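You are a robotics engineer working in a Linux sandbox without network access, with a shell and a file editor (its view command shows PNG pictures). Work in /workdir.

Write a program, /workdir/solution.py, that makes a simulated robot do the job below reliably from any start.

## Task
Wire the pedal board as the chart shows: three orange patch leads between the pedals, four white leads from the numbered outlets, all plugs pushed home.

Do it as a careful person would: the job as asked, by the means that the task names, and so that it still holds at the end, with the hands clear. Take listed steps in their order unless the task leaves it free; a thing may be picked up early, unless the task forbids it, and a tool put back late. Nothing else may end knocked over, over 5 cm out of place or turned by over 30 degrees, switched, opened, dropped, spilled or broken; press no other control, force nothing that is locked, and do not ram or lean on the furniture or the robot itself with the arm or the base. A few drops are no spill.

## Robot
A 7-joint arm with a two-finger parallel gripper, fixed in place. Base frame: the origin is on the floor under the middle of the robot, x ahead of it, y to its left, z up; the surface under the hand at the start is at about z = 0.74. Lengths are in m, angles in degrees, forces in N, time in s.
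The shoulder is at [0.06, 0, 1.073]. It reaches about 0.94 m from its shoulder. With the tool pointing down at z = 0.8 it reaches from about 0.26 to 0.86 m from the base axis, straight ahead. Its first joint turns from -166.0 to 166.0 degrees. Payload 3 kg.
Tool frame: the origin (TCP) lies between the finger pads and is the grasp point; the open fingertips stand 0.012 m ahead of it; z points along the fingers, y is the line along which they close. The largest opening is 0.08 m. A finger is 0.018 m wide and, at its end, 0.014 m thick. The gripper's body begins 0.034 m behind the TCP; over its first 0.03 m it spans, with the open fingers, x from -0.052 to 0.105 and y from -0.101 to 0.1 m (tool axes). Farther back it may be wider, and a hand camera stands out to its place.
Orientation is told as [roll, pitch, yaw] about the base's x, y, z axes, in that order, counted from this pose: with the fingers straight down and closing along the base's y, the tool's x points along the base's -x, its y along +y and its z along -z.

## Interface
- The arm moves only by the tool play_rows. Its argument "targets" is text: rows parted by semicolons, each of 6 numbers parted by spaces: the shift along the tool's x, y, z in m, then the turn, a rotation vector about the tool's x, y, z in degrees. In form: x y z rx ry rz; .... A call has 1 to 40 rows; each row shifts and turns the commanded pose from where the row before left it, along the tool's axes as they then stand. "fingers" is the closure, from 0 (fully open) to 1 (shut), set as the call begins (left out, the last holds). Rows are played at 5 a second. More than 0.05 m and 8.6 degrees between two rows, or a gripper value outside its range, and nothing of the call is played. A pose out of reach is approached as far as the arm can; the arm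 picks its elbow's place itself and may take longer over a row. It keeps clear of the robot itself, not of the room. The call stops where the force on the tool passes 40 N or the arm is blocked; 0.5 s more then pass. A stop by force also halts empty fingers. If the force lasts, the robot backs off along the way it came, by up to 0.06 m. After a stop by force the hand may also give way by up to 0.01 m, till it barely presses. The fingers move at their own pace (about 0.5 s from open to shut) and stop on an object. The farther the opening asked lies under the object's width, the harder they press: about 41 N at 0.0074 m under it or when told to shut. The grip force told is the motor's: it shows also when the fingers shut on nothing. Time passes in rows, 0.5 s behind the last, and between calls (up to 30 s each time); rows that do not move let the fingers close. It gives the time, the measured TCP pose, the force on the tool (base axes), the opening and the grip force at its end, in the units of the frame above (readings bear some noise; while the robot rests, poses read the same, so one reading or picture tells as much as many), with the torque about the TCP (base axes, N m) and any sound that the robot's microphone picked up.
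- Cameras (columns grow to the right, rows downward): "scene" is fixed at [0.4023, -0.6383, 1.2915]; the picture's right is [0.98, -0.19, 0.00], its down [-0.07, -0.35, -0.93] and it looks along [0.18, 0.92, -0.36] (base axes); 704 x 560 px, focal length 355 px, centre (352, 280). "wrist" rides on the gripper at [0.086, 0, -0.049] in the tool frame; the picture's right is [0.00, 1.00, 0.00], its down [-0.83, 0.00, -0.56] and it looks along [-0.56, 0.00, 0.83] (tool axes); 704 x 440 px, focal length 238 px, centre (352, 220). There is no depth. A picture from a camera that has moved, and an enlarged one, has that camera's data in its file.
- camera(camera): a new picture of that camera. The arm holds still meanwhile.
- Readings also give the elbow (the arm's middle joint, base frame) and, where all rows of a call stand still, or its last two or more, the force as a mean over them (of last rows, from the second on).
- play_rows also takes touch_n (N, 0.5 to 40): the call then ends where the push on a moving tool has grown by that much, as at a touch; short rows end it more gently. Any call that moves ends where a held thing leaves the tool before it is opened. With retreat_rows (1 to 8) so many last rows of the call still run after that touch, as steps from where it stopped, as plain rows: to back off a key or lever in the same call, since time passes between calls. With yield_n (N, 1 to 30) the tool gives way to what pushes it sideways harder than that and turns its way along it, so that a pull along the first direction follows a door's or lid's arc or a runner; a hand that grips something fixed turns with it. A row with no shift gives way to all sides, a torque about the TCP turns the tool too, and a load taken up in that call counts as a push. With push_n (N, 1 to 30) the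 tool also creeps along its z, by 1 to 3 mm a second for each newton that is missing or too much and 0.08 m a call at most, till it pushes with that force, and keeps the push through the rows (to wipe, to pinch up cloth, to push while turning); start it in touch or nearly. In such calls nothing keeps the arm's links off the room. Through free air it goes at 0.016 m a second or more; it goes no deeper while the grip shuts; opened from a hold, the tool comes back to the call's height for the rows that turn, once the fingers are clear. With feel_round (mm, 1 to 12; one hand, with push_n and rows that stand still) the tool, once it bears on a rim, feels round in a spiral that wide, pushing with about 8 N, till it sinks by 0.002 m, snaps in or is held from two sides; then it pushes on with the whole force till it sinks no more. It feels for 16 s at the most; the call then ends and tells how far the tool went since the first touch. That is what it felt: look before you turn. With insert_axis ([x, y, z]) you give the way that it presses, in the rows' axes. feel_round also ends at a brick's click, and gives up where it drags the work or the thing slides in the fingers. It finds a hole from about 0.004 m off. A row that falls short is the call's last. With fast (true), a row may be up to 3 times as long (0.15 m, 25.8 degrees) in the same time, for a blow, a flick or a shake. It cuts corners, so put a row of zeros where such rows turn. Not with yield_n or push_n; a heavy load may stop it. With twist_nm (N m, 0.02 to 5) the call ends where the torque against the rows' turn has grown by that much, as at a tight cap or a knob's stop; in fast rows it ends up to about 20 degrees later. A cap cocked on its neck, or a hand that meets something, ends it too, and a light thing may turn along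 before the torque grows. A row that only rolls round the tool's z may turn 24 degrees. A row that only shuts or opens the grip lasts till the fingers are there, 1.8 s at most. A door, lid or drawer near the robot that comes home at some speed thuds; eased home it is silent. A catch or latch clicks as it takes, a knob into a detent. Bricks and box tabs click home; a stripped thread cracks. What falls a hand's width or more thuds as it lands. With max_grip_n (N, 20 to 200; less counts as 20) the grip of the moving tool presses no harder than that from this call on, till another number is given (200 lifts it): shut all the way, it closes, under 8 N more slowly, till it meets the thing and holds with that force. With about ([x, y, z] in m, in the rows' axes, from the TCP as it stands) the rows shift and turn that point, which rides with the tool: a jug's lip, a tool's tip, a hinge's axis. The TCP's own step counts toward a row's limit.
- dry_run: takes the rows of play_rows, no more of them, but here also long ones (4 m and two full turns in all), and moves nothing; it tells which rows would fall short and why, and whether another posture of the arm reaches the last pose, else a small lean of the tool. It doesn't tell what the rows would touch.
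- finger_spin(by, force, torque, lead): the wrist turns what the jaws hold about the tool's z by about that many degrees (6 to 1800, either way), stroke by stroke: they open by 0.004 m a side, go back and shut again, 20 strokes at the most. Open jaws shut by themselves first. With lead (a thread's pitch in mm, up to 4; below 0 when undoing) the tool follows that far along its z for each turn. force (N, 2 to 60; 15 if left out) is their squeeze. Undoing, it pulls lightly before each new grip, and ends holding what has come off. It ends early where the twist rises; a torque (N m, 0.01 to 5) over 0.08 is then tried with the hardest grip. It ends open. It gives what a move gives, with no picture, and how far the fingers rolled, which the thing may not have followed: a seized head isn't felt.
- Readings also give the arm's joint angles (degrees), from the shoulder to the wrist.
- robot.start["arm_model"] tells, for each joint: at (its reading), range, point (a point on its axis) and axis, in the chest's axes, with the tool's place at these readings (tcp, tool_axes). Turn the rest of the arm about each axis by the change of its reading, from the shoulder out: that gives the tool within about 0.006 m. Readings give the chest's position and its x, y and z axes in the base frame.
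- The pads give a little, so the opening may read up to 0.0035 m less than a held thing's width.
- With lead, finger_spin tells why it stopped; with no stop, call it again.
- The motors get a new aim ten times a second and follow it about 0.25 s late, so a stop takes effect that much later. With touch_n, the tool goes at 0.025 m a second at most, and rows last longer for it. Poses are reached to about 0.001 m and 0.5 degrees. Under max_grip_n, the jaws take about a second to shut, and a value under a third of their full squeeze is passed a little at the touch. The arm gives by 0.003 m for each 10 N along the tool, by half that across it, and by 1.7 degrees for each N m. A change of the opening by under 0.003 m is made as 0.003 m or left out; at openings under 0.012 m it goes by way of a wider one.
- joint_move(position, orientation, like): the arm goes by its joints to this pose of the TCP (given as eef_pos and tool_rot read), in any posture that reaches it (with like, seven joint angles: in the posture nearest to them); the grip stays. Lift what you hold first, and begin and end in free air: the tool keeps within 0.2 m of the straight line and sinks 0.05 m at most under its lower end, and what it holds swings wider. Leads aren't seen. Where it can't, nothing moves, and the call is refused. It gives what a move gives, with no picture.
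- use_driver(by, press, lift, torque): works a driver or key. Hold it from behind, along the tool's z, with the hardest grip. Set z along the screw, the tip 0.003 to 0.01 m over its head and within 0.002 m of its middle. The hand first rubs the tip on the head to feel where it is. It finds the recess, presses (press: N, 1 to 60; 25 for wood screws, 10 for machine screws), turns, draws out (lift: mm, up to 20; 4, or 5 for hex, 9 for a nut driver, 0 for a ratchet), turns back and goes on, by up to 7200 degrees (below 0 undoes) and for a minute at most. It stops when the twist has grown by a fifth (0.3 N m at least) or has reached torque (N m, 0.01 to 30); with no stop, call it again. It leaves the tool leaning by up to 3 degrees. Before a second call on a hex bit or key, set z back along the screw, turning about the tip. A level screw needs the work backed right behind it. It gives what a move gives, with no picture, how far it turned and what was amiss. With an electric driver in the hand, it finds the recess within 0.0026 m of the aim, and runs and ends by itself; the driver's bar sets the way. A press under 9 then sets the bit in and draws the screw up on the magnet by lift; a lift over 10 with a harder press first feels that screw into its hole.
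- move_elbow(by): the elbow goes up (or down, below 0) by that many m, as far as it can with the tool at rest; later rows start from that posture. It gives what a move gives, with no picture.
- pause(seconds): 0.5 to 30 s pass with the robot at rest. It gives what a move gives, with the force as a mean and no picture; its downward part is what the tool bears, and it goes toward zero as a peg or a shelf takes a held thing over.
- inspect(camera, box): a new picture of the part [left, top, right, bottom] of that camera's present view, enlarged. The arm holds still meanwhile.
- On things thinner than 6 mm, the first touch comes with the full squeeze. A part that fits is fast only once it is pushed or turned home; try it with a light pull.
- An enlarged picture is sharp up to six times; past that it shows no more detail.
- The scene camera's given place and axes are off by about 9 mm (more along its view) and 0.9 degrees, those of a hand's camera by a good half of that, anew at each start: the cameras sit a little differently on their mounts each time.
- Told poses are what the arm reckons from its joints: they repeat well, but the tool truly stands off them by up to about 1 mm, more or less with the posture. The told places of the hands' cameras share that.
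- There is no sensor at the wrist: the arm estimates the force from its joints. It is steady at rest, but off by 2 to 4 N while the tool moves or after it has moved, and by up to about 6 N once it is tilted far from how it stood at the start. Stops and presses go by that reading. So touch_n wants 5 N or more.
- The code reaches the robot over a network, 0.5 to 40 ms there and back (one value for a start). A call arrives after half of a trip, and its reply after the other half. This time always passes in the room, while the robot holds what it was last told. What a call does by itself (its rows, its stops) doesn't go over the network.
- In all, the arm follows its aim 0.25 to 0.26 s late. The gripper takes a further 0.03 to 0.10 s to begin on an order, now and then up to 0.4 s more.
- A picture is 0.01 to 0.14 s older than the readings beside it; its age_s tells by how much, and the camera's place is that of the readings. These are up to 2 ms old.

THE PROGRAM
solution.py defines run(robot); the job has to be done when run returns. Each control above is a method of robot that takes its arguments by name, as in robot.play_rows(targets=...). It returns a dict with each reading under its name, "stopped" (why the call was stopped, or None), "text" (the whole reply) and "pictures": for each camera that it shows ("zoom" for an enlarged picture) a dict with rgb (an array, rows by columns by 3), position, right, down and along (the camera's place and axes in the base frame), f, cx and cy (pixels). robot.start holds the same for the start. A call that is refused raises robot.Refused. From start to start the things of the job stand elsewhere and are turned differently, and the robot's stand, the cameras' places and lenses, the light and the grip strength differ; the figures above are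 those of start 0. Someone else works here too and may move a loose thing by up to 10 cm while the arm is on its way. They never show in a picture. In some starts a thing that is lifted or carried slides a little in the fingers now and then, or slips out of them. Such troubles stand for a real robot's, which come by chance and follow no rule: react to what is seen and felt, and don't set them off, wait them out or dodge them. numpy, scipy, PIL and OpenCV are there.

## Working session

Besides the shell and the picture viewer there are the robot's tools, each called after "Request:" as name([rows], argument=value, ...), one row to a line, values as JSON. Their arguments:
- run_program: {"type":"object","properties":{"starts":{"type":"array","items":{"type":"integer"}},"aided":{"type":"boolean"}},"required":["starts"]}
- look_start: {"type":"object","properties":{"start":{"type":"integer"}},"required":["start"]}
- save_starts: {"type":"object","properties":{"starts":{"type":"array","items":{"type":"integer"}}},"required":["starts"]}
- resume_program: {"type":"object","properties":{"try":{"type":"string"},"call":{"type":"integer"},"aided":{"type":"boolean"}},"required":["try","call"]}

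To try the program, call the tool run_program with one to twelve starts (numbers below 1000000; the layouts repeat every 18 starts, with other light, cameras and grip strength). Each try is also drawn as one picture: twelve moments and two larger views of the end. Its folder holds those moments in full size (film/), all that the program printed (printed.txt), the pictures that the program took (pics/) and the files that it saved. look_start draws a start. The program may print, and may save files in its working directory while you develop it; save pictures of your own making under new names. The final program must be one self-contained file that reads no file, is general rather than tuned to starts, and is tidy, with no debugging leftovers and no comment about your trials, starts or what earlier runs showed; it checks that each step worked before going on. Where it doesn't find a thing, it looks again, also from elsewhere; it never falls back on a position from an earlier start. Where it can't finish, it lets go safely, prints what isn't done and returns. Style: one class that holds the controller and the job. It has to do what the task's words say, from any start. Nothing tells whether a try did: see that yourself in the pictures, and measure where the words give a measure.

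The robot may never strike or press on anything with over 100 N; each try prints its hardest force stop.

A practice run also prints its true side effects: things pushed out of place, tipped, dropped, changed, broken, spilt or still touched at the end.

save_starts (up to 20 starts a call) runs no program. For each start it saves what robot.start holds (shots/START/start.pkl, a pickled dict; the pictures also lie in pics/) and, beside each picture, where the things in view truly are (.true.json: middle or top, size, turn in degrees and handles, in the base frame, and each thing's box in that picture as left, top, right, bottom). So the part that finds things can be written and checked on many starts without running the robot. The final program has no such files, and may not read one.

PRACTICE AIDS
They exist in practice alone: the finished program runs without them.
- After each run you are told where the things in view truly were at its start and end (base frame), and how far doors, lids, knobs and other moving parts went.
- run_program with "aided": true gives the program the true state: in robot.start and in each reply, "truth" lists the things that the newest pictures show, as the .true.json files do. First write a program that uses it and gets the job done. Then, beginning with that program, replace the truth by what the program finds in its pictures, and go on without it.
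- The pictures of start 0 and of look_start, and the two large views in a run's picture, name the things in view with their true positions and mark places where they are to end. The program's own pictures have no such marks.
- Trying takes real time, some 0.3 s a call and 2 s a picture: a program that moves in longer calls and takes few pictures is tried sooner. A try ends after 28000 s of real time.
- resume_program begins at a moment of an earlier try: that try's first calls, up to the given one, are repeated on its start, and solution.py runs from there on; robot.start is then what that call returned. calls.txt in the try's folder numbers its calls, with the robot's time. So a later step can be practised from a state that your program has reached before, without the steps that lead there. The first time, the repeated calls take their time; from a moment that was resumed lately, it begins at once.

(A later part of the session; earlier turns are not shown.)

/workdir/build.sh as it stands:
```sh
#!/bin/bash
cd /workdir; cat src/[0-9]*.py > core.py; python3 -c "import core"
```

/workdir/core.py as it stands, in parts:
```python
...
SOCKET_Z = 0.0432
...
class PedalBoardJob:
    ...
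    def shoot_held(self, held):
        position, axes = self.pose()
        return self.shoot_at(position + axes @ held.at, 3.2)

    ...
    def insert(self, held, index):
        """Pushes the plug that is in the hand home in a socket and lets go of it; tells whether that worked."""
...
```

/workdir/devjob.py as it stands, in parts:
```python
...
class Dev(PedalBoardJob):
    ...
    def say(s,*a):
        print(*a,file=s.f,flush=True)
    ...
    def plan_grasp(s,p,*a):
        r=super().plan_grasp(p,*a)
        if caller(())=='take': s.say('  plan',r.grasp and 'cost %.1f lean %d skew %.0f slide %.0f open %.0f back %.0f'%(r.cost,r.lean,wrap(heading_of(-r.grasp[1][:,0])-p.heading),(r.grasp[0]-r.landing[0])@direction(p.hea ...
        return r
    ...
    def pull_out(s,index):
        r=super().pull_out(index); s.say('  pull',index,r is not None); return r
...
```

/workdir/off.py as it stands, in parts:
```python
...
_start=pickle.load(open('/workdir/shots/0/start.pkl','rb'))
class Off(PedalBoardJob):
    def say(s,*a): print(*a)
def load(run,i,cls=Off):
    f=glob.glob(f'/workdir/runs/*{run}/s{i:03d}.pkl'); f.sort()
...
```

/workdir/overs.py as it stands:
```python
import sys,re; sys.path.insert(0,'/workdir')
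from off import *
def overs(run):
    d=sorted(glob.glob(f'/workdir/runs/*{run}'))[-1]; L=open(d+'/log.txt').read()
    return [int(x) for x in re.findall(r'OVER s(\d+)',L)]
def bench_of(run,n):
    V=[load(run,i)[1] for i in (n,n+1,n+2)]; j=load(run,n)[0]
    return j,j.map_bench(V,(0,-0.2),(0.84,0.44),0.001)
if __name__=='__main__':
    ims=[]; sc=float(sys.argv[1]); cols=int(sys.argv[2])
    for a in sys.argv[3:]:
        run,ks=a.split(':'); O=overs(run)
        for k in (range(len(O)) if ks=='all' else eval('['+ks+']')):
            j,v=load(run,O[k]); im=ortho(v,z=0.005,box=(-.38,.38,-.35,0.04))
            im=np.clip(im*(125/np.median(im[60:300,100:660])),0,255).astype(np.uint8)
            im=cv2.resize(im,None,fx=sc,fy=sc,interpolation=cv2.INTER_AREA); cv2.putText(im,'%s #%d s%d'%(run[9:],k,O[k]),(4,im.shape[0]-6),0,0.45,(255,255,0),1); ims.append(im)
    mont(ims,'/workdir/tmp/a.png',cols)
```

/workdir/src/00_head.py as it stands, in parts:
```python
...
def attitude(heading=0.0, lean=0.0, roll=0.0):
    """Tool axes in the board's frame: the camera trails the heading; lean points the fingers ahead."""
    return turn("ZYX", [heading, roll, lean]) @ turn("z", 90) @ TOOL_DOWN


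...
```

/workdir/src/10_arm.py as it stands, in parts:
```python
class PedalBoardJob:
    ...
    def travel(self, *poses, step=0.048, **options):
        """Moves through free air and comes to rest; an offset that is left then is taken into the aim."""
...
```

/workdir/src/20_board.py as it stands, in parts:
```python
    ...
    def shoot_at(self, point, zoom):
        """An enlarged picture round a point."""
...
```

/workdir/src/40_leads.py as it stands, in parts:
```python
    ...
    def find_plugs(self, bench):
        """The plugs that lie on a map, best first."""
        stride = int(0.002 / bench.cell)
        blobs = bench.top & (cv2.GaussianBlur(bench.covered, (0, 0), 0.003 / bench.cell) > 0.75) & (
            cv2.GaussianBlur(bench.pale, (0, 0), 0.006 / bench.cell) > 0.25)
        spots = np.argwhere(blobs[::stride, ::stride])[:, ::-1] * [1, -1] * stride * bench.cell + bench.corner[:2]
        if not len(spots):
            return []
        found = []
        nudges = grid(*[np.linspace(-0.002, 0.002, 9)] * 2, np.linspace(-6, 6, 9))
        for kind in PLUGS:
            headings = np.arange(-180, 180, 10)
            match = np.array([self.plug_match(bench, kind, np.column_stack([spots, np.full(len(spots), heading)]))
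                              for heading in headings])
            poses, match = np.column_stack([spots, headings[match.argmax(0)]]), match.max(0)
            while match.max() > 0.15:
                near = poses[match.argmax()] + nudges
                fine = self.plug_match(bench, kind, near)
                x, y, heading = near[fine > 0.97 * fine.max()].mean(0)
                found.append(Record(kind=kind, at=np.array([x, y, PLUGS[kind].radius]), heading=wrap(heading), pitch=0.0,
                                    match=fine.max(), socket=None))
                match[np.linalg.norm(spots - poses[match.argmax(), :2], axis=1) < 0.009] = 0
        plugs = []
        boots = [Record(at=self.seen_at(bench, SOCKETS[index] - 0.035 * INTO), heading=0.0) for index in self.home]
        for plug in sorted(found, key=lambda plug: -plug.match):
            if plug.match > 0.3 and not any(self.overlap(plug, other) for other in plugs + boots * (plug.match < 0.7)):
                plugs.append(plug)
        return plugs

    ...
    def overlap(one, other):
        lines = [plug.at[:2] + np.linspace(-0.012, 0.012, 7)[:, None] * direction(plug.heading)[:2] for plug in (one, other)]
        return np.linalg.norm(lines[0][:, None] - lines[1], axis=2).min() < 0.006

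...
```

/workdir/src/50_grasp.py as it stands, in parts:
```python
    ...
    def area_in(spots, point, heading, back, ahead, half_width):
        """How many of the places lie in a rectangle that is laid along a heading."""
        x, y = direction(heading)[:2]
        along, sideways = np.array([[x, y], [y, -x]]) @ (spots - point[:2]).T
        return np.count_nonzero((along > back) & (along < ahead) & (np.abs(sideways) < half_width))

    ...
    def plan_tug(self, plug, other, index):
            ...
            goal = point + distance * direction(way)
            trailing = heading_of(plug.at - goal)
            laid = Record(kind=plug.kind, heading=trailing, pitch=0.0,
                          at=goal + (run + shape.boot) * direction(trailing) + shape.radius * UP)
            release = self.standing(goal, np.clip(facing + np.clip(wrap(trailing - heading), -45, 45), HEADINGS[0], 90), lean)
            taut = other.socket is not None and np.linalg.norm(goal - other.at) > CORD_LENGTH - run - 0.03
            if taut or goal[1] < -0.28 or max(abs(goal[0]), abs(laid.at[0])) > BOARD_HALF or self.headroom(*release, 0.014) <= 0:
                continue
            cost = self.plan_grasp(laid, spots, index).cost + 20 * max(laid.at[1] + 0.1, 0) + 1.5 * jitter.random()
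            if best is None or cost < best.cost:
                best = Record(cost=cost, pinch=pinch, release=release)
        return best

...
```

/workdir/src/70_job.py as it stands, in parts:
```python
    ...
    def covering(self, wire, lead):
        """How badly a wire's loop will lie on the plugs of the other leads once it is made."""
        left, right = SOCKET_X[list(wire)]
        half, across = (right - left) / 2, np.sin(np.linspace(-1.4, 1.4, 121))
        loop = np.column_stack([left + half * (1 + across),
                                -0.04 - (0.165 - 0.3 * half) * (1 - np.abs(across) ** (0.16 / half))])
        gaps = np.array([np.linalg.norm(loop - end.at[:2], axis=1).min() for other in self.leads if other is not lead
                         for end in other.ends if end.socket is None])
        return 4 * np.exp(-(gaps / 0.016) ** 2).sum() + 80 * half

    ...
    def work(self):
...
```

View /workdir/tmp/a.png

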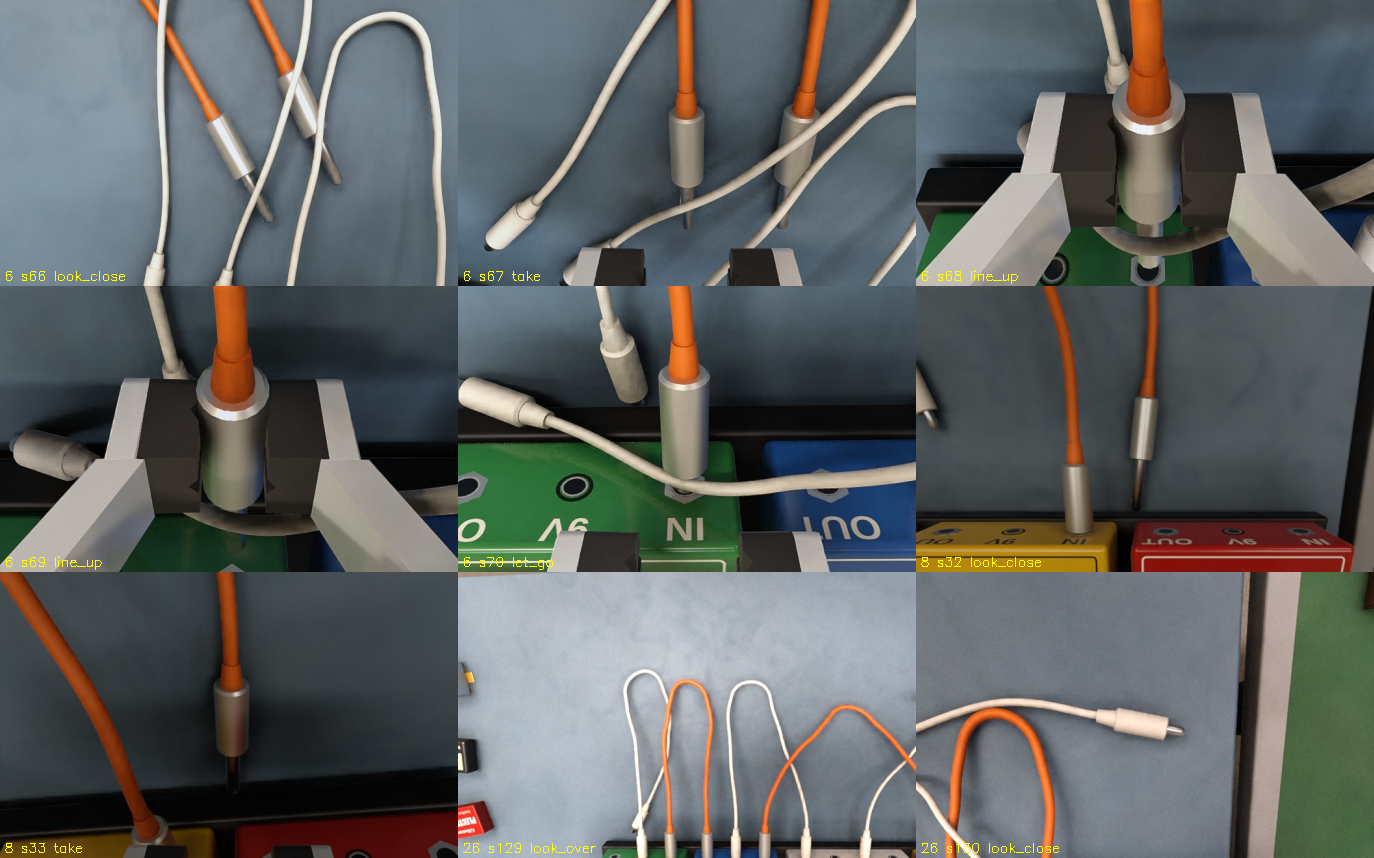

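```bash
cd /workdir; python3 - <<'EOF'
p='src/40_leads.py'; s=open(p).read()
s=s.replace('''            if plug.match > 0.3 and not any(self.overlap(plug, other) for other in plugs + boots * (plug.match < 0.7)):
''','''            rivals = plugs + boots if plug.match < 0.7 else plugs
            if plug.match > 0.3 and not any(self.overlap(plug, other) for other in rivals):
''')
open(p,'w').write(s)
EOF
./build.sh; rm tmp/a.png; python3 tmp/plan.py 0.56 3 009_start26:0,4,7,11,18,20 009_start6:0,1,4 009_start10:0 009_start14:0,2
```

```text
009_start26 0 5.0 0.9 pa:7 pa:7 pa:7 po:10 po:12 po:12 po:14 | take 182,-80->12 1.8; take 224,-74->13 2.3; take -167,-158->2 3.8; take -130,-166->3 5.1
009_start26 4 4.2 0.6 pa:7 po:8 po:10 po:13 po:14 | take -73,-68->4 3.7; take -33,-55->6 4.3; take 115,-65->11 6.2; take 75,-53->9 7.1
009_start26 7 3.3 2.4 pa:7 po:7 po:15 po:22 | tug 262,-23->8 -19.0; swap 262,-23->8 -8.0; take 262,-23->8 0.0; take -73,-68->4 3.7
   tug (np.float64(7.581458004721492), array([ 0.23, -0.08,  0.01]), array([ 0.3 , -0.14,  0.01]))
009_start26 11 1.6 2.8 po:8 po:20 | tug 262,-24->8 -19.0; swap 262,-24->8 -8.0; take 262,-24->8 0.0; look -218,-162->6 13.6
   tug (np.float64(7.555878375607904), array([ 0.23, -0.08,  0.01]), array([ 0.16, -0.14,  0.01]))
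009_start26 18 2.3 2.8 po:20 po:28 | take -259,-194->6 -30.0; tug 262,-23->8 -19.0; tug -259,-194->6 -19.0; swap 262,-23->8 -8.0
   tug (np.float64(7.735031307984017), array([ 0.23, -0.08,  0.01]), array([ 0.16, -0.14,  0.01]))
009_start26 20 1.2 2.8 po:20 | tug 262,-24->8 -19.0; swap 262,-24->8 -8.0; take 262,-24->8 0.0
   tug (np.float64(7.4072259645129135), array([ 0.23, -0.08,  0.01]), array([ 0.16, -0.14,  0.01]))
009_start6 0 5.4 0.9 pa:10 pa:7 pa:6 po:15 po:8 po:7 po:13 | take -189,-112->3 3.6; take -230,-108->2 4.3; take 68,-119->11 7.2; take -111,-59->6 7.7
009_start6 1 5.3 1.1 pa:10 pa:7 pa:6 po:12 po:7 po:8 po:11 | take -165,-49->3 -24.0; tug -165,-49->3 -19.0; swap -165,-49->3 -8.0; take 68,-120->11 7.3
   tug (np.float64(0.3145737452288741), array([-0.17, -0.11,  0.01]), array([-0.22, -0.15,  0.01]))
009_start6 4 4.4 0.9 pa:10 pa:7 po:8 po:8 po:6 po:12 | take 69,-119->11 7.2; take 27,-119->9 7.6; take -132,-85->4 7.7; take -277,-133->1 8.3
009_start10 0 4.5 2.2 pa:7 pa:7 pa:7 po:8 po:8 po:10 po:7 | take -203,-127->2 1.8; take 181,-77->13 1.9; take -161,-126->3 1.9; take 139,-79->12 2.7
009_start14 0 4.4 0.9 pa:7 pa:7 pa:7 po:10 po:9 po:8 po:8 | take 189,-118->13 2.1; take 147,-120->12 2.7; take -177,-111->2 3.9; take -138,-107->3 4.3
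009_start14 2 4.1 0.8 pa:7 pa:7 po:10 po:10 po:8 po:8 | take -176,-111->2 4.0; take 117,-127->11 4.0; take 73,-118->9 4.2; take -137,-107->3 4.4
```

View /workdir/tmp/a.png

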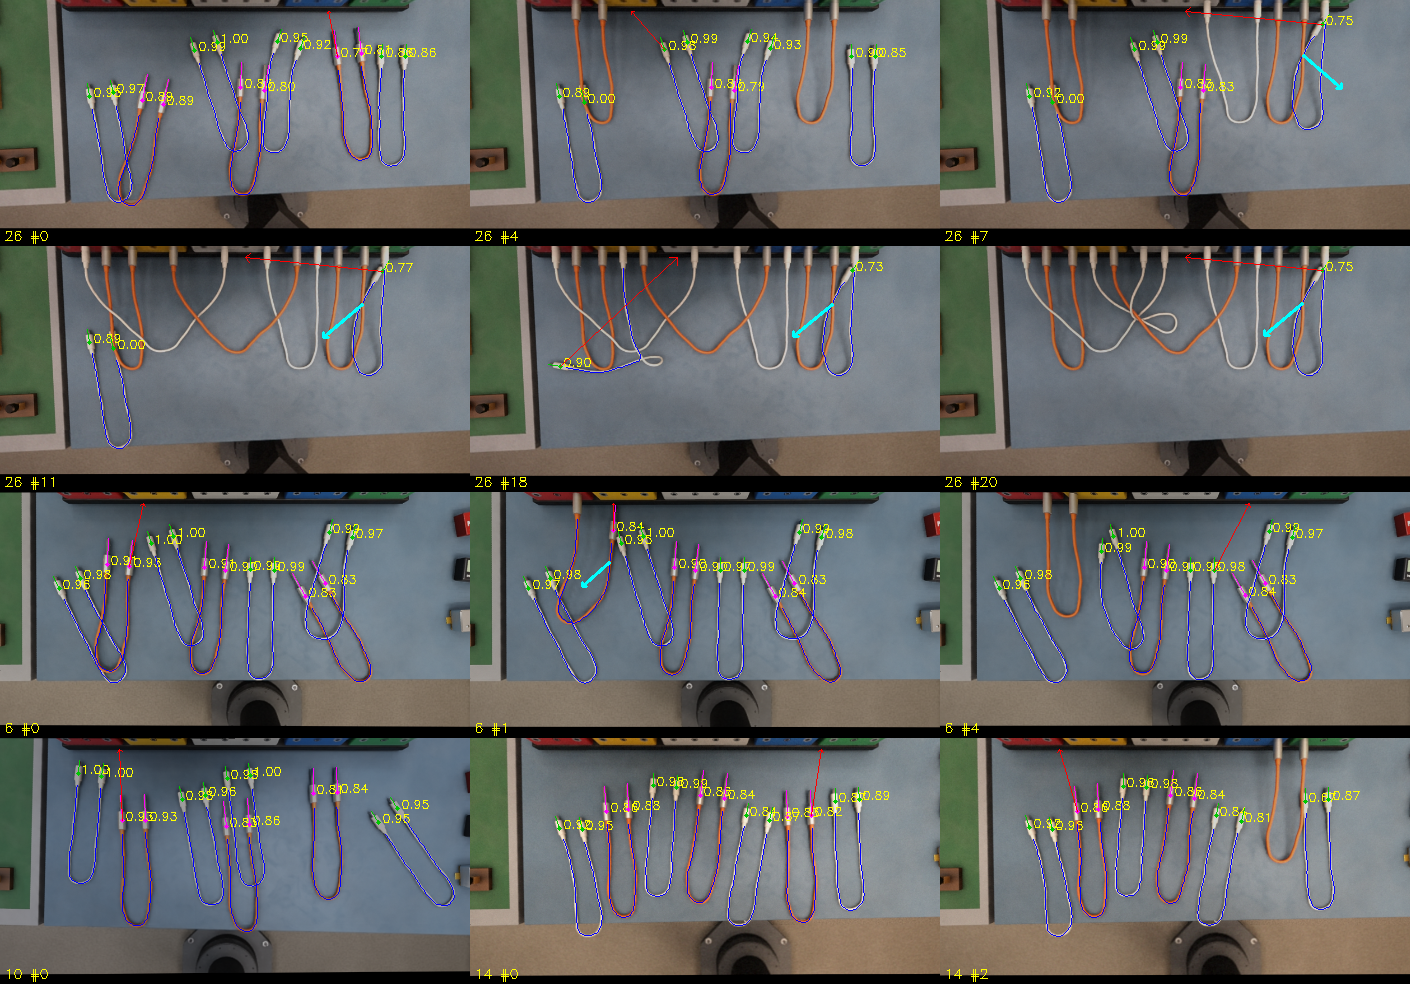

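```bash
cd /workdir; python3 - <<'EOF'
p='src/50_grasp.py'; s=open(p).read()
s=s.replace('''            cost = self.plan_grasp(laid, spots, index).cost + 20 * max(laid.at[1] + 0.1, 0) + 1.5 * jitter.random()
''','''            cost = self.plan_grasp(laid, spots, index).cost + 20 * max(laid.at[1] + 0.1, 0) + 1.5 * jitter.random()
            cost += self.area_in(spots, point, way, 0, distance + 0.01, 0.014) / 60
''')
open(p,'w').write(s)
p='src/70_job.py'; s=open(p).read()
s=s.replace('return 4 * np.exp','return self.harm * np.exp')
open(p,'w').write(s)
p='off.py'; s=open(p).read()
s=s.replace("class Off(PedalBoardJob):\n","class Off(PedalBoardJob):\n    harm=8\n")
open(p,'w').write(s)
EOF
./build.sh
cat > solution.py <<'EOF'
import sys; sys.path.insert(0,'/workdir')
from devjob import *
START=int(os.getcwd().split('start')[-1])
class D(Dev):
    harm=(12,4)[START%2]
    def survey_board(s):
        r=super().survey_board()
        s.travel((np.array([0,-0.10,0.17]),attitude(0,20))); s.say('CHART s%d'%s.nshot); s.shoot_at(np.array([0,0.16,0.16]),1.7)
        return r
    def seats(s):
        s.say('SEATS s%d'%s.nshot,sorted(s.home))
        for x in (-0.19,-0.07,0.07,0.19):
            s.travel((np.array([x,-0.04,0.13]),attitude(0,0))); s.shoot_at(np.array([x,-0.02,SOCKET_Z]),2.2)
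def run(robot):
    j=D(robot); j.work(); j.say('DONE',len(j.home),dict(j.attempts)); j.seats()
    for i in ((2,6),(10,11),(12,9))[START%3]:
        if i in j.home:
            h=j.pull_out(i); j.dindex=i
            if h is not None: j.shoot_held(h); j.say('  again',j.insert(h,i))
    print('done',len(j.home))
EOF
```

```text
(no output)
```

Request:
run_program(starts=[54,55,56,57,58,59,60,61,62,65,68,71])

```text
start 54: the program ran to its end; ended at 887 s after 782 calls; force stops 2, the hardest at 44 N; side effects: pb board was pushed out of place; picture: runs/010_start54/film.png
truly, at the start (base frame, m): power lead middle [0.075, 0.468, 0.742]; power plug middle [0.14, 0.562, 0.745], turned 135.0 degrees; power plug middle [0.169, 0.532, 0.745], turned 135.0 degrees; patch lead middle [0.136, 0.497, 0.744]; patch plug middle [0.216, 0.591, 0.746], turned 131.0 degrees; patch plug middle [0.242, 0.56, 0.746], turned 129.0 degrees; power lead middle [0.201, 0.424, 0.742]; power plug middle [0.269, 0.52, 0.745], turned 142.0 degrees; power plug middle [0.287, 0.49, 0.745], turned 136.0 degrees; patch lead middle [0.269, 0.395, 0.743]; patch plug middle [0.353, 0.485, 0.746], turned 128.0 degrees; patch plug middle [0.379, 0.452, 0.746], turned 126.0 degrees; power lead middle [0.34, 0.313, 0.742]; power plug middle [0.405, 0.407, 0.745], turned 134.0 degrees; power plug middle [0.435, 0.377, 0.745], turned 134.0 degrees; patch lead middle [0.431, 0.245, 0.743]
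truly, at the end (base frame, m): power lead middle [0.192, 0.736, 0.766]; power plug middle [0.335, 0.697, 0.784], turned 124.0 degrees; patch plug middle [0.257, 0.823, 0.784], turned 125.0 degrees; power lead middle [0.208, 0.69, 0.762]; power plug middle [0.269, 0.791, 0.784], turned 124.0 degrees; power plug middle [0.315, 0.724, 0.784], turned 125.0 degrees; patch lead middle [0.261, 0.626, 0.764]; patch plug middle [0.294, 0.768, 0.784], turned 125.0 degrees; patch plug middle [0.407, 0.606, 0.784], turned 124.0 degrees; power lead middle [0.307, 0.547, 0.761]; power plug middle [0.374, 0.641, 0.784], turned 125.0 degrees; power plug middle [0.42, 0.574, 0.784], turned 125.0 degrees; patch lead middle [0.356, 0.476, 0.761]; patch plug middle [0.445, 0.551, 0.784], turned 125.0 degrees; patch plug middle [0.469, 0.517, 0.784], turned 125.0 degrees; power lead middle [0.358, 0.374, 0.745]
done 12

start 55: the program ran to its end; ended at 563 s after 470 calls; force stops 10, the hardest at 47 N; side effects: none; picture: runs/010_start55/film.png
truly, at the start (base frame, m): power lead middle [-0.024, 0.652, 0.742]; power plug middle [0.049, 0.74, 0.745], turned 130.0 degrees; power plug middle [0.076, 0.708, 0.745], turned 130.0 degrees; patch lead middle [0.094, 0.557, 0.743]; patch plug middle [0.152, 0.666, 0.746], turned 143.0 degrees; patch plug middle [0.185, 0.64, 0.746], turned 143.0 degrees; power lead middle [0.148, 0.524, 0.742]; power plug middle [0.212, 0.618, 0.745], turned 135.0 degrees; power plug middle [0.242, 0.588, 0.745], turned 135.0 degrees; patch lead middle [0.201, 0.46, 0.743]; patch plug middle [0.265, 0.566, 0.746], turned 139.0 degrees; patch plug middle [0.297, 0.539, 0.746], turned 139.0 degrees; power lead middle [0.255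, 0.385, 0.742]; power plug middle [0.32, 0.479, 0.745], turned 134.0 degrees; power plug middle [0.35, 0.449, 0.745], turned 134.0 degrees; patch lead middle [0.321, 0.324, 0.743]
truly, at the end (base frame, m): power lead middle [0.075, 0.698, 0.758]; power plug middle [0.05, 0.807, 0.745], turned 170.0 degrees; power plug middle [0.167, 0.789, 0.783], turned 127.0 degrees; patch lead middle [0.114, 0.68, 0.764]; patch plug middle [0.195, 0.769, 0.784], turned 128.0 degrees; patch plug middle [0.221, 0.736, 0.784], turned 128.0 degrees; power lead middle [0.176, 0.604, 0.761]; power plug middle [0.235, 0.705, 0.784], turned 128.0 degrees; power plug middle [0.285, 0.642, 0.784], turned 128.0 degrees; patch lead middle [0.238, 0.539, 0.764]; patch plug middle [0.262, 0.683, 0.784], turned 128.0 degrees; patch plug middle [0.383, 0.527, 0.784], turned 127.0 degrees; power lead middle [0.291, 0.46, 0.757]; power plug middle [0.348, 0.561, 0.784], turned 128.0 degrees; power plug middle [0.398, 0.497, 0.784], turned 128.0 degrees; patch lead middle [0.342, 0.386, 0.764]
done 13

start 56: the program ran to its end; ended at 723 s after 378 calls; force stops 25, the hardest at 48 N; side effects: none; picture: runs/010_start56/film.png
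truly, at the start (base frame, m): power lead middle [0.061, 0.696, 0.742]; power plug middle [0.124, 0.791, 0.745], turned 136.0 degrees; power plug middle [0.154, 0.762, 0.745], turned 136.0 degrees; patch lead middle [0.12, 0.558, 0.743]; patch plug middle [0.153, 0.677, 0.746], turned 155.0 degrees; patch plug middle [0.191, 0.658, 0.746], turned 155.0 degrees; power lead middle [0.194, 0.554, 0.742]; power plug middle [0.248, 0.655, 0.745], turned 141.0 degrees; power plug middle [0.28, 0.628, 0.745], turned 141.0 degrees; patch lead middle [0.211, 0.478, 0.743]; patch plug middle [0.28, 0.58, 0.746], turned 136.0 degrees; patch plug middle [0.311, 0.551, 0.746], turned 136.0 degrees; power lead middle [0.309, 0.432, 0.742]; power plug middle [0.381, 0.521, 0.745], turned 130.0 degrees; power plug middle [0.408, 0.489, 0.745], turned 130.0 degrees; patch lead middle [0.337, 0.36, 0.743]
truly, at the end (base frame, m): power lead middle [0.042, 0.678, 0.742]; power plug middle [0.121, 0.788, 0.745], turned 137.0 degrees; power plug middle [0.159, 0.61, 0.745], turned 73.0 degrees; patch lead middle [0.251, 0.464, 0.758]; patch plug middle [0.229, 0.596, 0.784], turned 167.0 degrees; patch plug middle [0.281, 0.557, 0.757], turned -157.0 degrees; power lead middle [0.164, 0.521, 0.742]; power plug middle [0.252, 0.581, 0.745], turned 107.0 degrees; power plug middle [0.266, 0.573, 0.745], turned 125.0 degrees; patch lead middle [0.205, 0.472, 0.743]; patch plug middle [0.271, 0.562, 0.746], turned 123.0 degrees; patch plug middle [0.313, 0.548, 0.746], turned 135.0 degrees; power lead middle [0.319, 0.435, 0.742]; power plug middle [0.378, 0.538, 0.745], turned 141.0 degrees; power plug middle [0.386, 0.515, 0.745], turned 154.0 degrees; patch lead middle [0.437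, 0.392, 0.746]
done 1

start 57: the program ran to its end; ended at 462 s after 428 calls; force stops 0; side effects: none; picture: runs/010_start57/film.png
truly, at the start (base frame, m): power lead middle [0.085, 0.568, 0.742]; power plug middle [0.131, 0.673, 0.745], turned 146.0 degrees; power plug middle [0.165, 0.649, 0.745], turned 146.0 degrees; patch lead middle [0.173, 0.522, 0.743]; patch plug middle [0.251, 0.618, 0.746], turned 131.0 degrees; patch plug middle [0.279, 0.586, 0.746], turned 131.0 degrees; power lead middle [0.227, 0.457, 0.742]; power plug middle [0.29, 0.553, 0.745], turned 136.0 degrees; power plug middle [0.32, 0.523, 0.745], turned 136.0 degrees; patch lead middle [0.294, 0.348, 0.745]; patch plug middle [0.324, 0.466, 0.746], turned 157.0 degrees; patch plug middle [0.357, 0.455, 0.747], turned 155.0 degrees; power lead middle [0.34, 0.355, 0.742]; power plug middle [0.424, 0.435, 0.745], turned 124.0 degrees; power plug middle [0.443, 0.398, 0.745], turned 125.0 degrees; patch lead middle [0.37, 0.223, 0.743]
truly, at the end (base frame, m): power lead middle [0.277, 0.55, 0.78]; power plug middle [0.413, 0.528, 0.784], turned 133.0 degrees; power plug middle [0.259, 0.688, 0.784], turned 135.0 degrees; patch lead middle [0.215, 0.574, 0.765]; patch plug middle [0.288, 0.671, 0.784], turned 134.0 degrees; patch plug middle [0.317, 0.64, 0.784], turned 134.0 degrees; power lead middle [0.28, 0.513, 0.759]; power plug middle [0.335, 0.611, 0.784], turned 134.0 degrees; power plug middle [0.39, 0.552, 0.784], turned 134.0 degrees; patch lead middle [0.353, 0.446, 0.765]; patch plug middle [0.363, 0.592, 0.784], turned 134.0 degrees; patch plug middle [0.499, 0.449, 0.784], turned 133.0 degrees; power lead middle [0.409, 0.374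, 0.763]; power plug middle [0.461, 0.479, 0.784], turned 134.0 degrees; power plug middle [0.516, 0.42, 0.784], turned 133.0 degrees; patch lead middle [0.473, 0.303, 0.764]
done 14

start 58: the program ran to its end; ended at 886 s after 809 calls; force stops 0; side effects: none; picture: runs/010_start58/film.png
truly, at the start (base frame, m): power lead middle [0.087, 0.551, 0.742]; power plug middle [0.136, 0.654, 0.745], turned 144.0 degrees; power plug middle [0.17, 0.629, 0.745], turned 144.0 degrees; patch lead middle [0.128, 0.453, 0.743]; patch plug middle [0.189, 0.56, 0.746], turned 141.0 degrees; patch plug middle [0.221, 0.534, 0.746], turned 141.0 degrees; power lead middle [0.163, 0.376, 0.742]; power plug middle [0.221, 0.475, 0.745], turned 139.0 degrees; power plug middle [0.252, 0.447, 0.745], turned 139.0 degrees; patch lead middle [0.262, 0.361, 0.744]; patch plug middle [0.324, 0.468, 0.746], turned 141.0 degrees; patch plug middle [0.356, 0.441, 0.746], turned 142.0 degrees; power lead middle [0.229, 0.292, 0.743]; power plug middle [0.32, 0.358, 0.746], turned 115.0 degrees; power plug middle [0.339, 0.324, 0.745], turned 117.0 degrees; patch lead middle [0.355, 0.249, 0.743]
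truly, at the end (base frame, m): power lead middle [0.084, 0.548, 0.742]; power plug middle [0.136, 0.654, 0.745], turned 144.0 degrees; power plug middle [0.165, 0.623, 0.745], turned 147.0 degrees; patch lead middle [0.165, 0.525, 0.765]; patch plug middle [0.218, 0.634, 0.784], turned 145.0 degrees; patch plug middle [0.252, 0.61, 0.784], turned 145.0 degrees; power lead middle [0.243, 0.474, 0.763]; power plug middle [0.276, 0.585, 0.784], turned 145.0 degrees; power plug middle [0.341, 0.538, 0.784], turned 145.0 degrees; patch lead middle [0.325, 0.425, 0.772]; patch plug middle [0.307, 0.572, 0.784], turned 145.0 degrees; patch plug middle [0.467, 0.457, 0.784], turned 144.0 degrees; power lead middle [0.379, 0.373, 0.751]; power plug middle [0.42, 0.465, 0.747], turned 132.0 degrees; power plug middle [0.489, 0.429, 0.783], turned 147.0 degrees; patch lead middle [0.469, 0.312, 0.764]
done 10

start 59: the program ran to its end; ended at 597 s after 391 calls; force stops 20, the hardest at 48 N; side effects: none; picture: runs/010_start59/film.png
truly, at the start (base frame, m): power lead middle [0.106, 0.61, 0.742]; power plug middle [0.192, 0.685, 0.745], turned 120.0 degrees; power plug middle [0.214, 0.649, 0.745], turned 120.0 degrees; patch lead middle [0.201, 0.569, 0.743]; patch plug middle [0.28, 0.664, 0.746], turned 130.0 degrees; patch plug middle [0.307, 0.632, 0.746], turned 130.0 degrees; power lead middle [0.298, 0.534, 0.742]; power plug middle [0.36, 0.63, 0.745], turned 136.0 degrees; power plug middle [0.39, 0.601, 0.745], turned 136.0 degrees; patch lead middle [0.313, 0.447, 0.743]; patch plug middle [0.386, 0.547, 0.746], turned 134.0 degrees; patch plug middle [0.415, 0.517, 0.746], turned 134.0 degrees; power lead middle [0.538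, 0.33, 0.744]; power plug middle [0.545, 0.441, 0.745], turned 161.0 degrees; power plug middle [0.589, 0.435, 0.745], turned 164.0 degrees; patch lead middle [0.345, 0.328, 0.743]
truly, at the end (base frame, m): power lead middle [0.106, 0.61, 0.742]; patch lead middle [0.263, 0.734, 0.767]; patch plug middle [0.38, 0.766, 0.784], turned 116.0 degrees; power lead middle [0.306, 0.652, 0.763]; power plug middle [0.387, 0.733, 0.784], turned 116.0 degrees; power plug middle [0.424, 0.661, 0.784], turned 116.0 degrees; patch lead middle [0.313, 0.447, 0.743]; patch plug middle [0.386, 0.547, 0.746], turned 134.0 degrees; patch plug middle [0.415, 0.517, 0.746], turned 134.0 degrees; power lead middle [0.435, 0.425, 0.78]; power plug middle [0.467, 0.568, 0.784], turned 117.0 degrees; power plug middle [0.452, 0.467, 0.751], turned -174.0 degrees; patch lead middle [0.417, 0.419, 0.777]; patch plug middle [0.523, 0.469, 0.784], turned 116.0 degrees; patch plug middle [0.542, 0.431, 0.784], turned 116.0 degrees; power lead middle [0.501, 0.289, 0.742]
done 7

start 60: the program ran to its end; ended at 645 s after 522 calls; force stops 5, the hardest at 40 N; side effects: pb board tipped; pb power7 a on the floor; pb power7 b on the floor; pb board was pushed out of place; pb board is still touched; picture: runs/010_start60/film.png
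truly, at the start (base frame, m): power lead middle [0.087, 0.583, 0.742]; power plug middle [0.106, 0.695, 0.745], turned 157.0 degrees; power plug middle [0.145, 0.68, 0.745], turned 156.0 degrees; patch lead middle [0.123, 0.578, 0.746]; patch plug middle [0.204, 0.672, 0.746], turned 131.0 degrees; patch plug middle [0.229, 0.64, 0.746], turned 129.0 degrees; power lead middle [0.242, 0.526, 0.742]; power plug middle [0.277, 0.635, 0.745], turned 151.0 degrees; power plug middle [0.314, 0.615, 0.745], turned 151.0 degrees; patch lead middle [0.238, 0.454, 0.745]; patch plug middle [0.322, 0.544, 0.747], turned 131.0 degrees; patch plug middle [0.345, 0.513, 0.746], turned 127.0 degrees; power lead middle [0.302, 0.384, 0.742]; power plug middle [0.368, 0.476, 0.745], turned 134.0 degrees; power plug middle [0.397, 0.446, 0.745], turned 134.0 degrees; patch lead middle [0.396, 0.265, 0.743]
truly, at the end (base frame, m): patch lead middle [0.443, 0.34, 0.743]; patch plug middle [0.302, 0.424, 0.746], turned -130.0 degrees; patch plug middle [0.574, 0.438, 0.746], turned 136.0 degrees; power lead middle [0.241, 0.205, 0.003]; pedal board middle [0.134, 0.364, 0.781], turned 45.0 degrees; bushing board middle [-0.1, 0.783, 0.749], turned -45.0 degrees; wiring chart middle [0.606, 0.813, 0.873], turned -45.0 degrees
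truly, parts that move: mailer left inner wall turns from 90 (shut) to 0 (open) degrees: 0 at the start, 0 to 0 on the way, 0 at the end; mailer left wall top turns from 90 (shut) to 0 (open) degrees: -0 at the start, -0 to -0 on the way, -0 at the end
done 8

start 61: the program ran to its end; ended at 749 s after 537 calls; force stops 4, the hardest at 54 N; side effects: none; picture: runs/010_start61/film.png
truly, at the start (base frame, m): power lead middle [0.602, 0.278, 0.742]; power plug middle [0.712, 0.307, 0.745], turned 94.0 degrees; power plug middle [0.715, 0.266, 0.745], turned 94.0 degrees; patch lead middle [0.511, 0.258, 0.744]; patch plug middle [0.633, 0.273, 0.746], turned 87.0 degrees; patch plug middle [0.632, 0.231, 0.746], turned 87.0 degrees; power lead middle [0.627, 0.194, 0.742]; power plug middle [0.741, 0.203, 0.745], turned 84.0 degrees; power plug middle [0.737, 0.161, 0.745], turned 84.0 degrees; patch lead middle [0.542, 0.077, 0.744]; patch plug middle [0.663, 0.101, 0.746], turned 92.0 degrees; patch plug middle [0.664, 0.059, 0.746], turned 91.0 degrees; power lead middle [0.605, 0.038, 0.742]; power plug middle [0.716, 0.013, 0.745], turned 66.0 degrees; power plug middle [0.699, -0.026, 0.745], turned 66.0 degrees; patch lead middle [0.599, -0.11, 0.743]
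truly, at the end (base frame, m): power lead middle [0.62, 0.095, 0.759]; power plug middle [0.721, 0.043, 0.755], turned 45.0 degrees; power plug middle [0.665, 0.199, 0.745], turned 161.0 degrees; patch lead middle [0.635, 0.023, 0.764]; patch plug middle [0.741, 0.083, 0.784], turned 109.0 degrees; patch plug middle [0.755, 0.043, 0.784], turned 110.0 degrees; power lead middle [0.669, -0.058, 0.764]; power plug middle [0.76, 0.01, 0.784], turned 110.0 degrees; power plug middle [0.786, -0.066, 0.784], turned 108.0 degrees; patch lead middle [0.713, -0.228, 0.754]; patch plug middle [0.758, -0.101, 0.746], turned 147.0 degrees; patch plug middle [0.845, -0.205, 0.784], turned 110.0 degrees; power lead middle [0.731, -0.23, 0.761]; power plug middle [0.821, -0.162, 0.784], turned 109.0 degrees; power plug middle [0.849, -0.238, 0.784], turned 109.0 degrees; patch lead middle [0.761, -0.323, 0.761]
done 10

start 62: the program ran to its end; ended at 513 s after 462 calls; force stops 5, the hardest at 48 N; side effects: pb board was pushed out of place; picture: runs/010_start62/film.png
truly, at the start (base frame, m): power lead middle [0.035, 0.504, 0.742]; power plug middle [0.089, 0.605, 0.745], turned 142.0 degrees; power plug middle [0.121, 0.579, 0.745], turned 142.0 degrees; patch lead middle [0.059, 0.462, 0.745]; patch plug middle [0.155, 0.538, 0.746], turned 121.0 degrees; patch plug middle [0.174, 0.505, 0.746], turned 119.0 degrees; power lead middle [0.237, 0.415, 0.742]; power plug middle [0.275, 0.522, 0.745], turned 150.0 degrees; power plug middle [0.311, 0.502, 0.745], turned 150.0 degrees; patch lead middle [0.203, 0.333, 0.744]; patch plug middle [0.288, 0.423, 0.746], turned 130.0 degrees; patch plug middle [0.312, 0.391, 0.746], turned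 127.0 degrees; power lead middle [0.3, 0.345, 0.742]; power plug middle [0.385, 0.425, 0.745], turned 115.0 degrees; power plug middle [0.403, 0.387, 0.745], turned 115.0 degrees; patch lead middle [0.382, 0.228, 0.743]
truly, at the end (base frame, m): power lead middle [0.09, 0.676, 0.753]; power plug middle [0.121, 0.702, 0.789], turned 112.0 degrees; patch lead middle [0.037, 0.607, 0.771]; patch plug middle [0.138, 0.674, 0.789], turned 111.0 degrees; patch plug middle [0.154, 0.635, 0.788], turned 111.0 degrees; power lead middle [0.073, 0.525, 0.767]; power plug middle [0.159, 0.602, 0.788], turned 112.0 degrees; power plug middle [0.19, 0.527, 0.788], turned 111.0 degrees; patch lead middle [0.114, 0.441, 0.773]; patch plug middle [0.178, 0.573, 0.789], turned 112.0 degrees; patch plug middle [0.251, 0.39, 0.788], turned 110.0 degrees; power lead middle [0.136, 0.395, 0.785]; power plug middle [0.224, 0.431, 0.788], turned 111.0 degrees; power plug middle [0.256, 0.357, 0.789], turned 109.0 degrees; patch lead middle [0.17, 0.281, 0.765]; patch plug middle [0.276, 0.328, 0.788], turned 111.0 degrees
done 13

start 65: the program ran to its end; ended at 657 s after 436 calls; force stops 10, the hardest at 49 N; side effects: none; picture: runs/010_start65/film.png
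truly, at the start (base frame, m): power lead middle [0.204, 0.504, 0.742]; power plug middle [0.266, 0.6, 0.745], turned 136.0 degrees; power plug middle [0.296, 0.571, 0.745], turned 136.0 degrees; patch lead middle [0.221, 0.409, 0.743]; patch plug middle [0.285, 0.515, 0.746], turned 139.0 degrees; patch plug middle [0.317, 0.488, 0.746], turned 139.0 degrees; power lead middle [0.314, 0.458, 0.743]; power plug middle [0.373, 0.554, 0.745], turned 137.0 degrees; power plug middle [0.404, 0.526, 0.745], turned 137.0 degrees; patch lead middle [0.338, 0.361, 0.743]; patch plug middle [0.432, 0.442, 0.746], turned 121.0 degrees; patch plug middle [0.453, 0.406, 0.746], turned 121.0 degrees; power lead middle [0.427, 0.306, 0.742]; power plug middle [0.515, 0.379, 0.745], turned 119.0 degrees; power plug middle [0.535, 0.342, 0.745], turned 119.0 degrees; patch lead middle [0.518, 0.213, 0.744]
truly, at the end (base frame, m): power lead middle [0.263, 0.475, 0.743]; power plug middle [0.351, 0.543, 0.754], turned 125.0 degrees; patch lead middle [0.335, 0.452, 0.765]; patch plug middle [0.397, 0.556, 0.784], turned 141.0 degrees; patch plug middle [0.43, 0.529, 0.784], turned 141.0 degrees; power lead middle [0.331, 0.423, 0.745]; power plug middle [0.358, 0.54, 0.745], turned 152.0 degrees; power plug middle [0.428, 0.489, 0.745], turned 136.0 degrees; patch lead middle [0.487, 0.342, 0.766]; patch plug middle [0.481, 0.487, 0.784], turned 141.0 degrees; patch plug middle [0.633, 0.361, 0.784], turned 140.0 degrees; power lead middle [0.553, 0.276, 0.761]; power plug middle [0.592, 0.386, 0.784], turned 141.0 degrees; power plug middle [0.654, 0.333, 0.783], turned 142.0 degrees; patch lead middle [0.62, 0.217, 0.766]; patch plug middle [0.684, 0.319, 0.784], turned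 141.0 degrees
done 8

start 68: the program ran to its end; ended at 492 s after 432 calls; force stops 0; side effects: none; picture: runs/010_start68/film.png
truly, at the start (base frame, m): power lead middle [0.076, 0.646, 0.742]; power plug middle [0.128, 0.753, 0.745], turned 150.0 degrees; power plug middle [0.153, 0.722, 0.745], turned 145.0 degrees; patch lead middle [0.145, 0.618, 0.743]; patch plug middle [0.212, 0.72, 0.746], turned 139.0 degrees; patch plug middle [0.242, 0.695, 0.746], turned 137.0 degrees; power lead middle [0.222, 0.598, 0.742]; power plug middle [0.296, 0.685, 0.745], turned 129.0 degrees; power plug middle [0.322, 0.653, 0.745], turned 129.0 degrees; patch lead middle [0.264, 0.529, 0.743]; patch plug middle [0.349, 0.618, 0.746], turned 127.0 degrees; patch plug middle [0.375, 0.584, 0.746], turned 127.0 degrees; power lead middle [0.29, 0.45, 0.742]; power plug middle [0.372, 0.53, 0.745], turned 123.0 degrees; power plug middle [0.395, 0.495, 0.745], turned 123.0 degrees; patch lead middle [0.361, 0.38, 0.743]
truly, at the end (base frame, m): power lead middle [0.239, 0.681, 0.768]; power plug middle [0.231, 0.826, 0.784], turned 135.0 degrees; power plug middle [0.386, 0.667, 0.784], turned 133.0 degrees; patch lead middle [0.198, 0.704, 0.763]; patch plug middle [0.26, 0.808, 0.784], turned 134.0 degrees; patch plug middle [0.289, 0.778, 0.784], turned 134.0 degrees; power lead middle [0.258, 0.643, 0.761]; power plug middle [0.307, 0.749, 0.784], turned 134.0 degrees; power plug middle [0.363, 0.691, 0.784], turned 134.0 degrees; patch lead middle [0.327, 0.583, 0.765]; patch plug middle [0.335, 0.73, 0.784], turned 134.0 degrees; patch plug middle [0.472, 0.588, 0.784], turned 133.0 degrees; power lead middle [0.385, 0.512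, 0.76]; power plug middle [0.433, 0.617, 0.785], turned 135.0 degrees; power plug middle [0.489, 0.558, 0.784], turned 134.0 degrees; patch lead middle [0.446, 0.442, 0.764]
done 14

start 71: the program ran to its end; ended at 1036 s after 831 calls; force stops 0; side effects: none; picture: runs/010_start71/film.png
truly, at the start (base frame, m): power lead middle [0.17, 0.595, 0.742]; patch lead middle [0.278, 0.514, 0.743]; patch plug middle [0.36, 0.607, 0.746], turned 130.0 degrees; patch plug middle [0.386, 0.574, 0.746], turned 128.0 degrees; power lead middle [0.356, 0.495, 0.742]; power plug middle [0.447, 0.565, 0.745], turned 117.0 degrees; power plug middle [0.465, 0.527, 0.745], turned 115.0 degrees; patch lead middle [0.416, 0.362, 0.743]; patch plug middle [0.479, 0.468, 0.746], turned 140.0 degrees; patch plug middle [0.511, 0.441, 0.746], turned 140.0 degrees; power lead middle [0.508, 0.346, 0.742]; power plug middle [0.601, 0.412, 0.745], turned 114.0 degrees; power plug middle [0.619, 0.374, 0.745], turned 114.0 degrees; patch lead middle [0.434, 0.246, 0.743]; patch plug middle [0.505, 0.347, 0.747], turned 136.0 degrees; patch plug middle [0.535, 0.318, 0.746], turned 135.0 degrees
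truly, at the end (base frame, m): power lead middle [0.286, 0.601, 0.744]; patch lead middle [0.331, 0.559, 0.743]; patch plug middle [0.386, 0.665, 0.746], turned 139.0 degrees; power lead middle [0.401, 0.491, 0.742]; power plug middle [0.457, 0.614, 0.745], turned 136.0 degrees; power plug middle [0.533, 0.448, 0.745], turned 87.0 degrees; patch lead middle [0.41, 0.465, 0.744]; patch plug middle [0.475, 0.589, 0.746], turned 139.0 degrees; patch plug middle [0.549, 0.436, 0.746], turned 89.0 degrees; power lead middle [0.528, 0.355, 0.742]; power plug middle [0.619, 0.431, 0.745], turned 118.0 degrees; power plug middle [0.624, 0.4, 0.745], turned 131.0 degrees; patch lead middle [0.542, 0.291, 0.744]; patch plug middle [0.634, 0.381, 0.746], turned 121.0 degrees; patch plug middle [0.663, 0.319, 0.747], turned 119.0 degrees; power lead middle [0.615, 0.221, 0.742]
done 0
```

```bash
cd /workdir; cat > tmp/pushes.py <<'EOF'
import re,sys,glob
for r in sys.argv[1:]:
  for d in sorted(glob.glob('runs/'+r)):
    print('==',d[5:],end=' ')
    out=[];idx=None
    for l in open(d+'/log.txt'):
        if l.startswith('STEP'): idx=re.search(r'-> (\w+)',l).group(1)
        if l.startswith('DONE'): idx='x'
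        if l.startswith('  lined'): out.append('| %s'%idx); 
        if l.startswith('  shove'): out.append('SH')
        if l.startswith('  pull'): out.append('PULL')
        if '[press]' in l and 'touch_n' in l or '[pull_out]' in l and '38}' in l:
            f=[float(x) for x in re.search(r'F \[([^\]]*)\]',l).group(1).split()]
            out.append('%d%s%s'%(-f[1],'!' if 'snap' in l else '','s' if 'stopped' in l else ''))
        if l.startswith('  push'): out.append(l.split()[1][0].upper())
    print(re.sub(r'(\| \w+ M )\1+',r'\1.. ',' '.join(out))[:520])
EOF
python3 tmp/pushes.py '010_*'
```

```text
== 010_start54 | 13 15! H | 12 14 17! H | 9 12 13! H | 11 16 17! H | 5 11! H | 10 17 20! H | 6 7! H | 4 13 14 16! H | 2 16 20! H | 3 12 15! H | 1 13! H | 7 9! H | 14 13! H -10 1 0 0 PULL | 8 M .. | 14 1 1 2 SH 2 2 2 1 1 S | 8 M .. | 14 1 2 2 SH 2 3 3 4 3 S | 8 M .. | 14 2 1 1 SH 0 2 2 0 4 S | 8 M .. -1 0 -1 1 PULL -1 0 -1 0 PULL
== 010_start55 | 12 14 15 16! H | 13 13 14 14! H | 2 12 16! H | 3 11 15! H | 6 16 14! H | 4 7! H | 11 14 16! H | 9 13 14! H | 14 18 16! H | 10 14 15 13! H | 5 9! H | 8 12 13! H | 1 16 15! H 0s 0s -12 2s PULL 4 -8 -10 -7 PULL -1s 2 -7 -6 PULL 2s 1s 2s -5 PULL 1s 0s 0s 0s PULL 0s 1s 0s -3s PULL
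== 010_start56 | 2 14! H | 3 1 2 3 SH 1 2 2 2 2 S 3s 2s 2s 2s PULL 4s 1s 2s 2s PULL 2s 0s 0s -3s PULL | 13 17 16 16 SH 2 2 2 1 2 S 4s 4s 3s -1s PULL | 12 33 36 37 SH 2 1 2 2 2 S -8 -18 -20 0s PULL
== 010_start57 | 2 8! H | 3 22 23 23 SH 20 24 25 24! H | 13 10! H | 12 14 15! H | 11 15 16! H | 9 9 13! H | 6 16 15! H | 4 11 11! H | 1 9 15 14 SH 16! H | 10 9! H | 5 9 14! H | 14 8! H | 8 15 12! H | 7 14 17 16! H -9 -10 -9 -1 PULL | x 10 10! H -11 -8 2 -1 PULL | x 15 15! H
== 010_start58 | 12 12 17! H | 13 12 13! H | 2 17 16 16 SH 17 20! H | 3 10! H | 4 11 13! H | 6 14 13! H | 14 16 17! H | 10 21 21 21 SH 21 27 23! H | 5 13 17! H | 11 16 14! H | 9 M .. -2 -10 -14 0 PULL | 9 M .. -1 -11 -9 0 PULL | 9 0 1 1 SH 1 0 0 0 0 S -4 -4 0 0 PULL -2 -12 -12 0 PULL -1 -3 0 0 PULL
== 010_start59 | 3 11! H | 2 15 16! H | 13 16 17 15! H | 12 16 16 17 SH 22! H | 4 14! H | 6 13 17! H | 9 9! H 0s 2s 2s 1s PULL 3s 4s 0s 1s PULL -1s 2s 1s 0s PULL 1s 3s 1s -1s PULL 2s 1s 1s 2s PULL 0s 3s 1s 0s PULL
== 010_start60 | 3 9! H | 2 13 18! H | 1 12 14! H | 11 12 16! H | 9 13 15! H | 5 19 19 18! H | 10 12! H | 7 9 11! H | 6 15 21 26 SH 17 26 33 33 33 S | 13 2 2 2 SH 2 1 1 2 1 S | 13 0 0 1 SH 0 0 0 0 1 S 0 -1 -1 0 PULL
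== 010_start61 | 13 9! H | 12 9! H | 11 8! H | 9 12 18! H | 6 10! H | 4 16 18! H | 3 13 14! H | 2 14 15! H | 10 17 19 18 SH 16 17 17 18 17 S | 5 17 18 17 SH 23 22! H | 14 14 19! H -14 -14 -14 0 PULL | 10 M | 10 23 26 25 SH 0 1 0 1 3 S | 8 8! H | 1 15 19! H -13 -14 0 0 PULL | 7 M | 7 0 -1 0 0 PULL
== 010_start62 | 12 19 19 17 SH 19 26 32 33! H | 13 10! H | 2 18 17 18! H | 3 18 17 17 SH 20 27 29! H | 4 17 15! H | 6 15 16 17! H | 14 13 13! H | 8 13 15! H | 11 13 14! H | 9 8! H | 5 14! H | 10 11! H | 1 19 14! H 4s 3s 3s 4s PULL 0 -1 0 0 PULL 1 1 0 0 PULL
== 010_start65 | 2 14 16! H | 3 25 19 20 SH 19 29 26! H | 13 13! H | 12 19 21 20! H | 9 9! H | 11 9! H | 5 13 16! H | 10 | 10 9! H | 1 8 8! H -8 -4 2 0 PULL | 7 -3 -12 -10 -1 PULL 4s -1s 2s -1 PULL
== 010_start68 | 13 20 19 19! H | 12 14 17! H | 11 13! H | 9 9! H | 2 15 15 18! H | 3 10! H | 6 12 14! H | 4 9 13! H | 10 10! H | 5 16 16 15! H | 14 12! H | 1 15 14! H | 7 14 14 16! H | 8 15 18! H -13 -15 -15 -1 PULL | x 13 18! H -6 -1 0 0 PULL | x 9! H
== 010_start71 | 2 0 -1 8 SH 1 -1 -2 -2 -1 S | 6 0 1 1 SH 0 0 1 0 0 S | 2 -1 0 5 SH 1 1 0 0 0 S | 11 -1 0 1 SH 0 1 0 1 1 S | 13 0 0 1 SH 1 0 1 0 1 S | 6 -1 1 1 SH -2 -2 -2 -1 -1 S | 3 -1 1 7 SH -1 0 0 0 0 S | 4 -1 0 0 SH -1 -2 -1 -1 -1 S | 10 -1 -1 0 SH -2 -1 -1 -1 -2 S | 5 -2 -2 3 SH -1 -1 0 -1 -1 S | 2 -1 0 0 SH -2 -2 -1 -1 -3 S | 3 -1 0 3 SH -1 -1 0 0 0 S | 12 0 1 0 SH 0 -1 -1 -1 1 S | 1 1 1 1 SH -1 -1 -2 -2 -1 S | 13 1 1 0 SH 0 0 0 1 1 S | 12 0 0 -1 SH -1 0 -1 -1 0 S | 10 -1 -1 -1 SH -2 -2 0 0 -1 S | 14 -1 -1 -1 SH -2 -3 -3 -
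```

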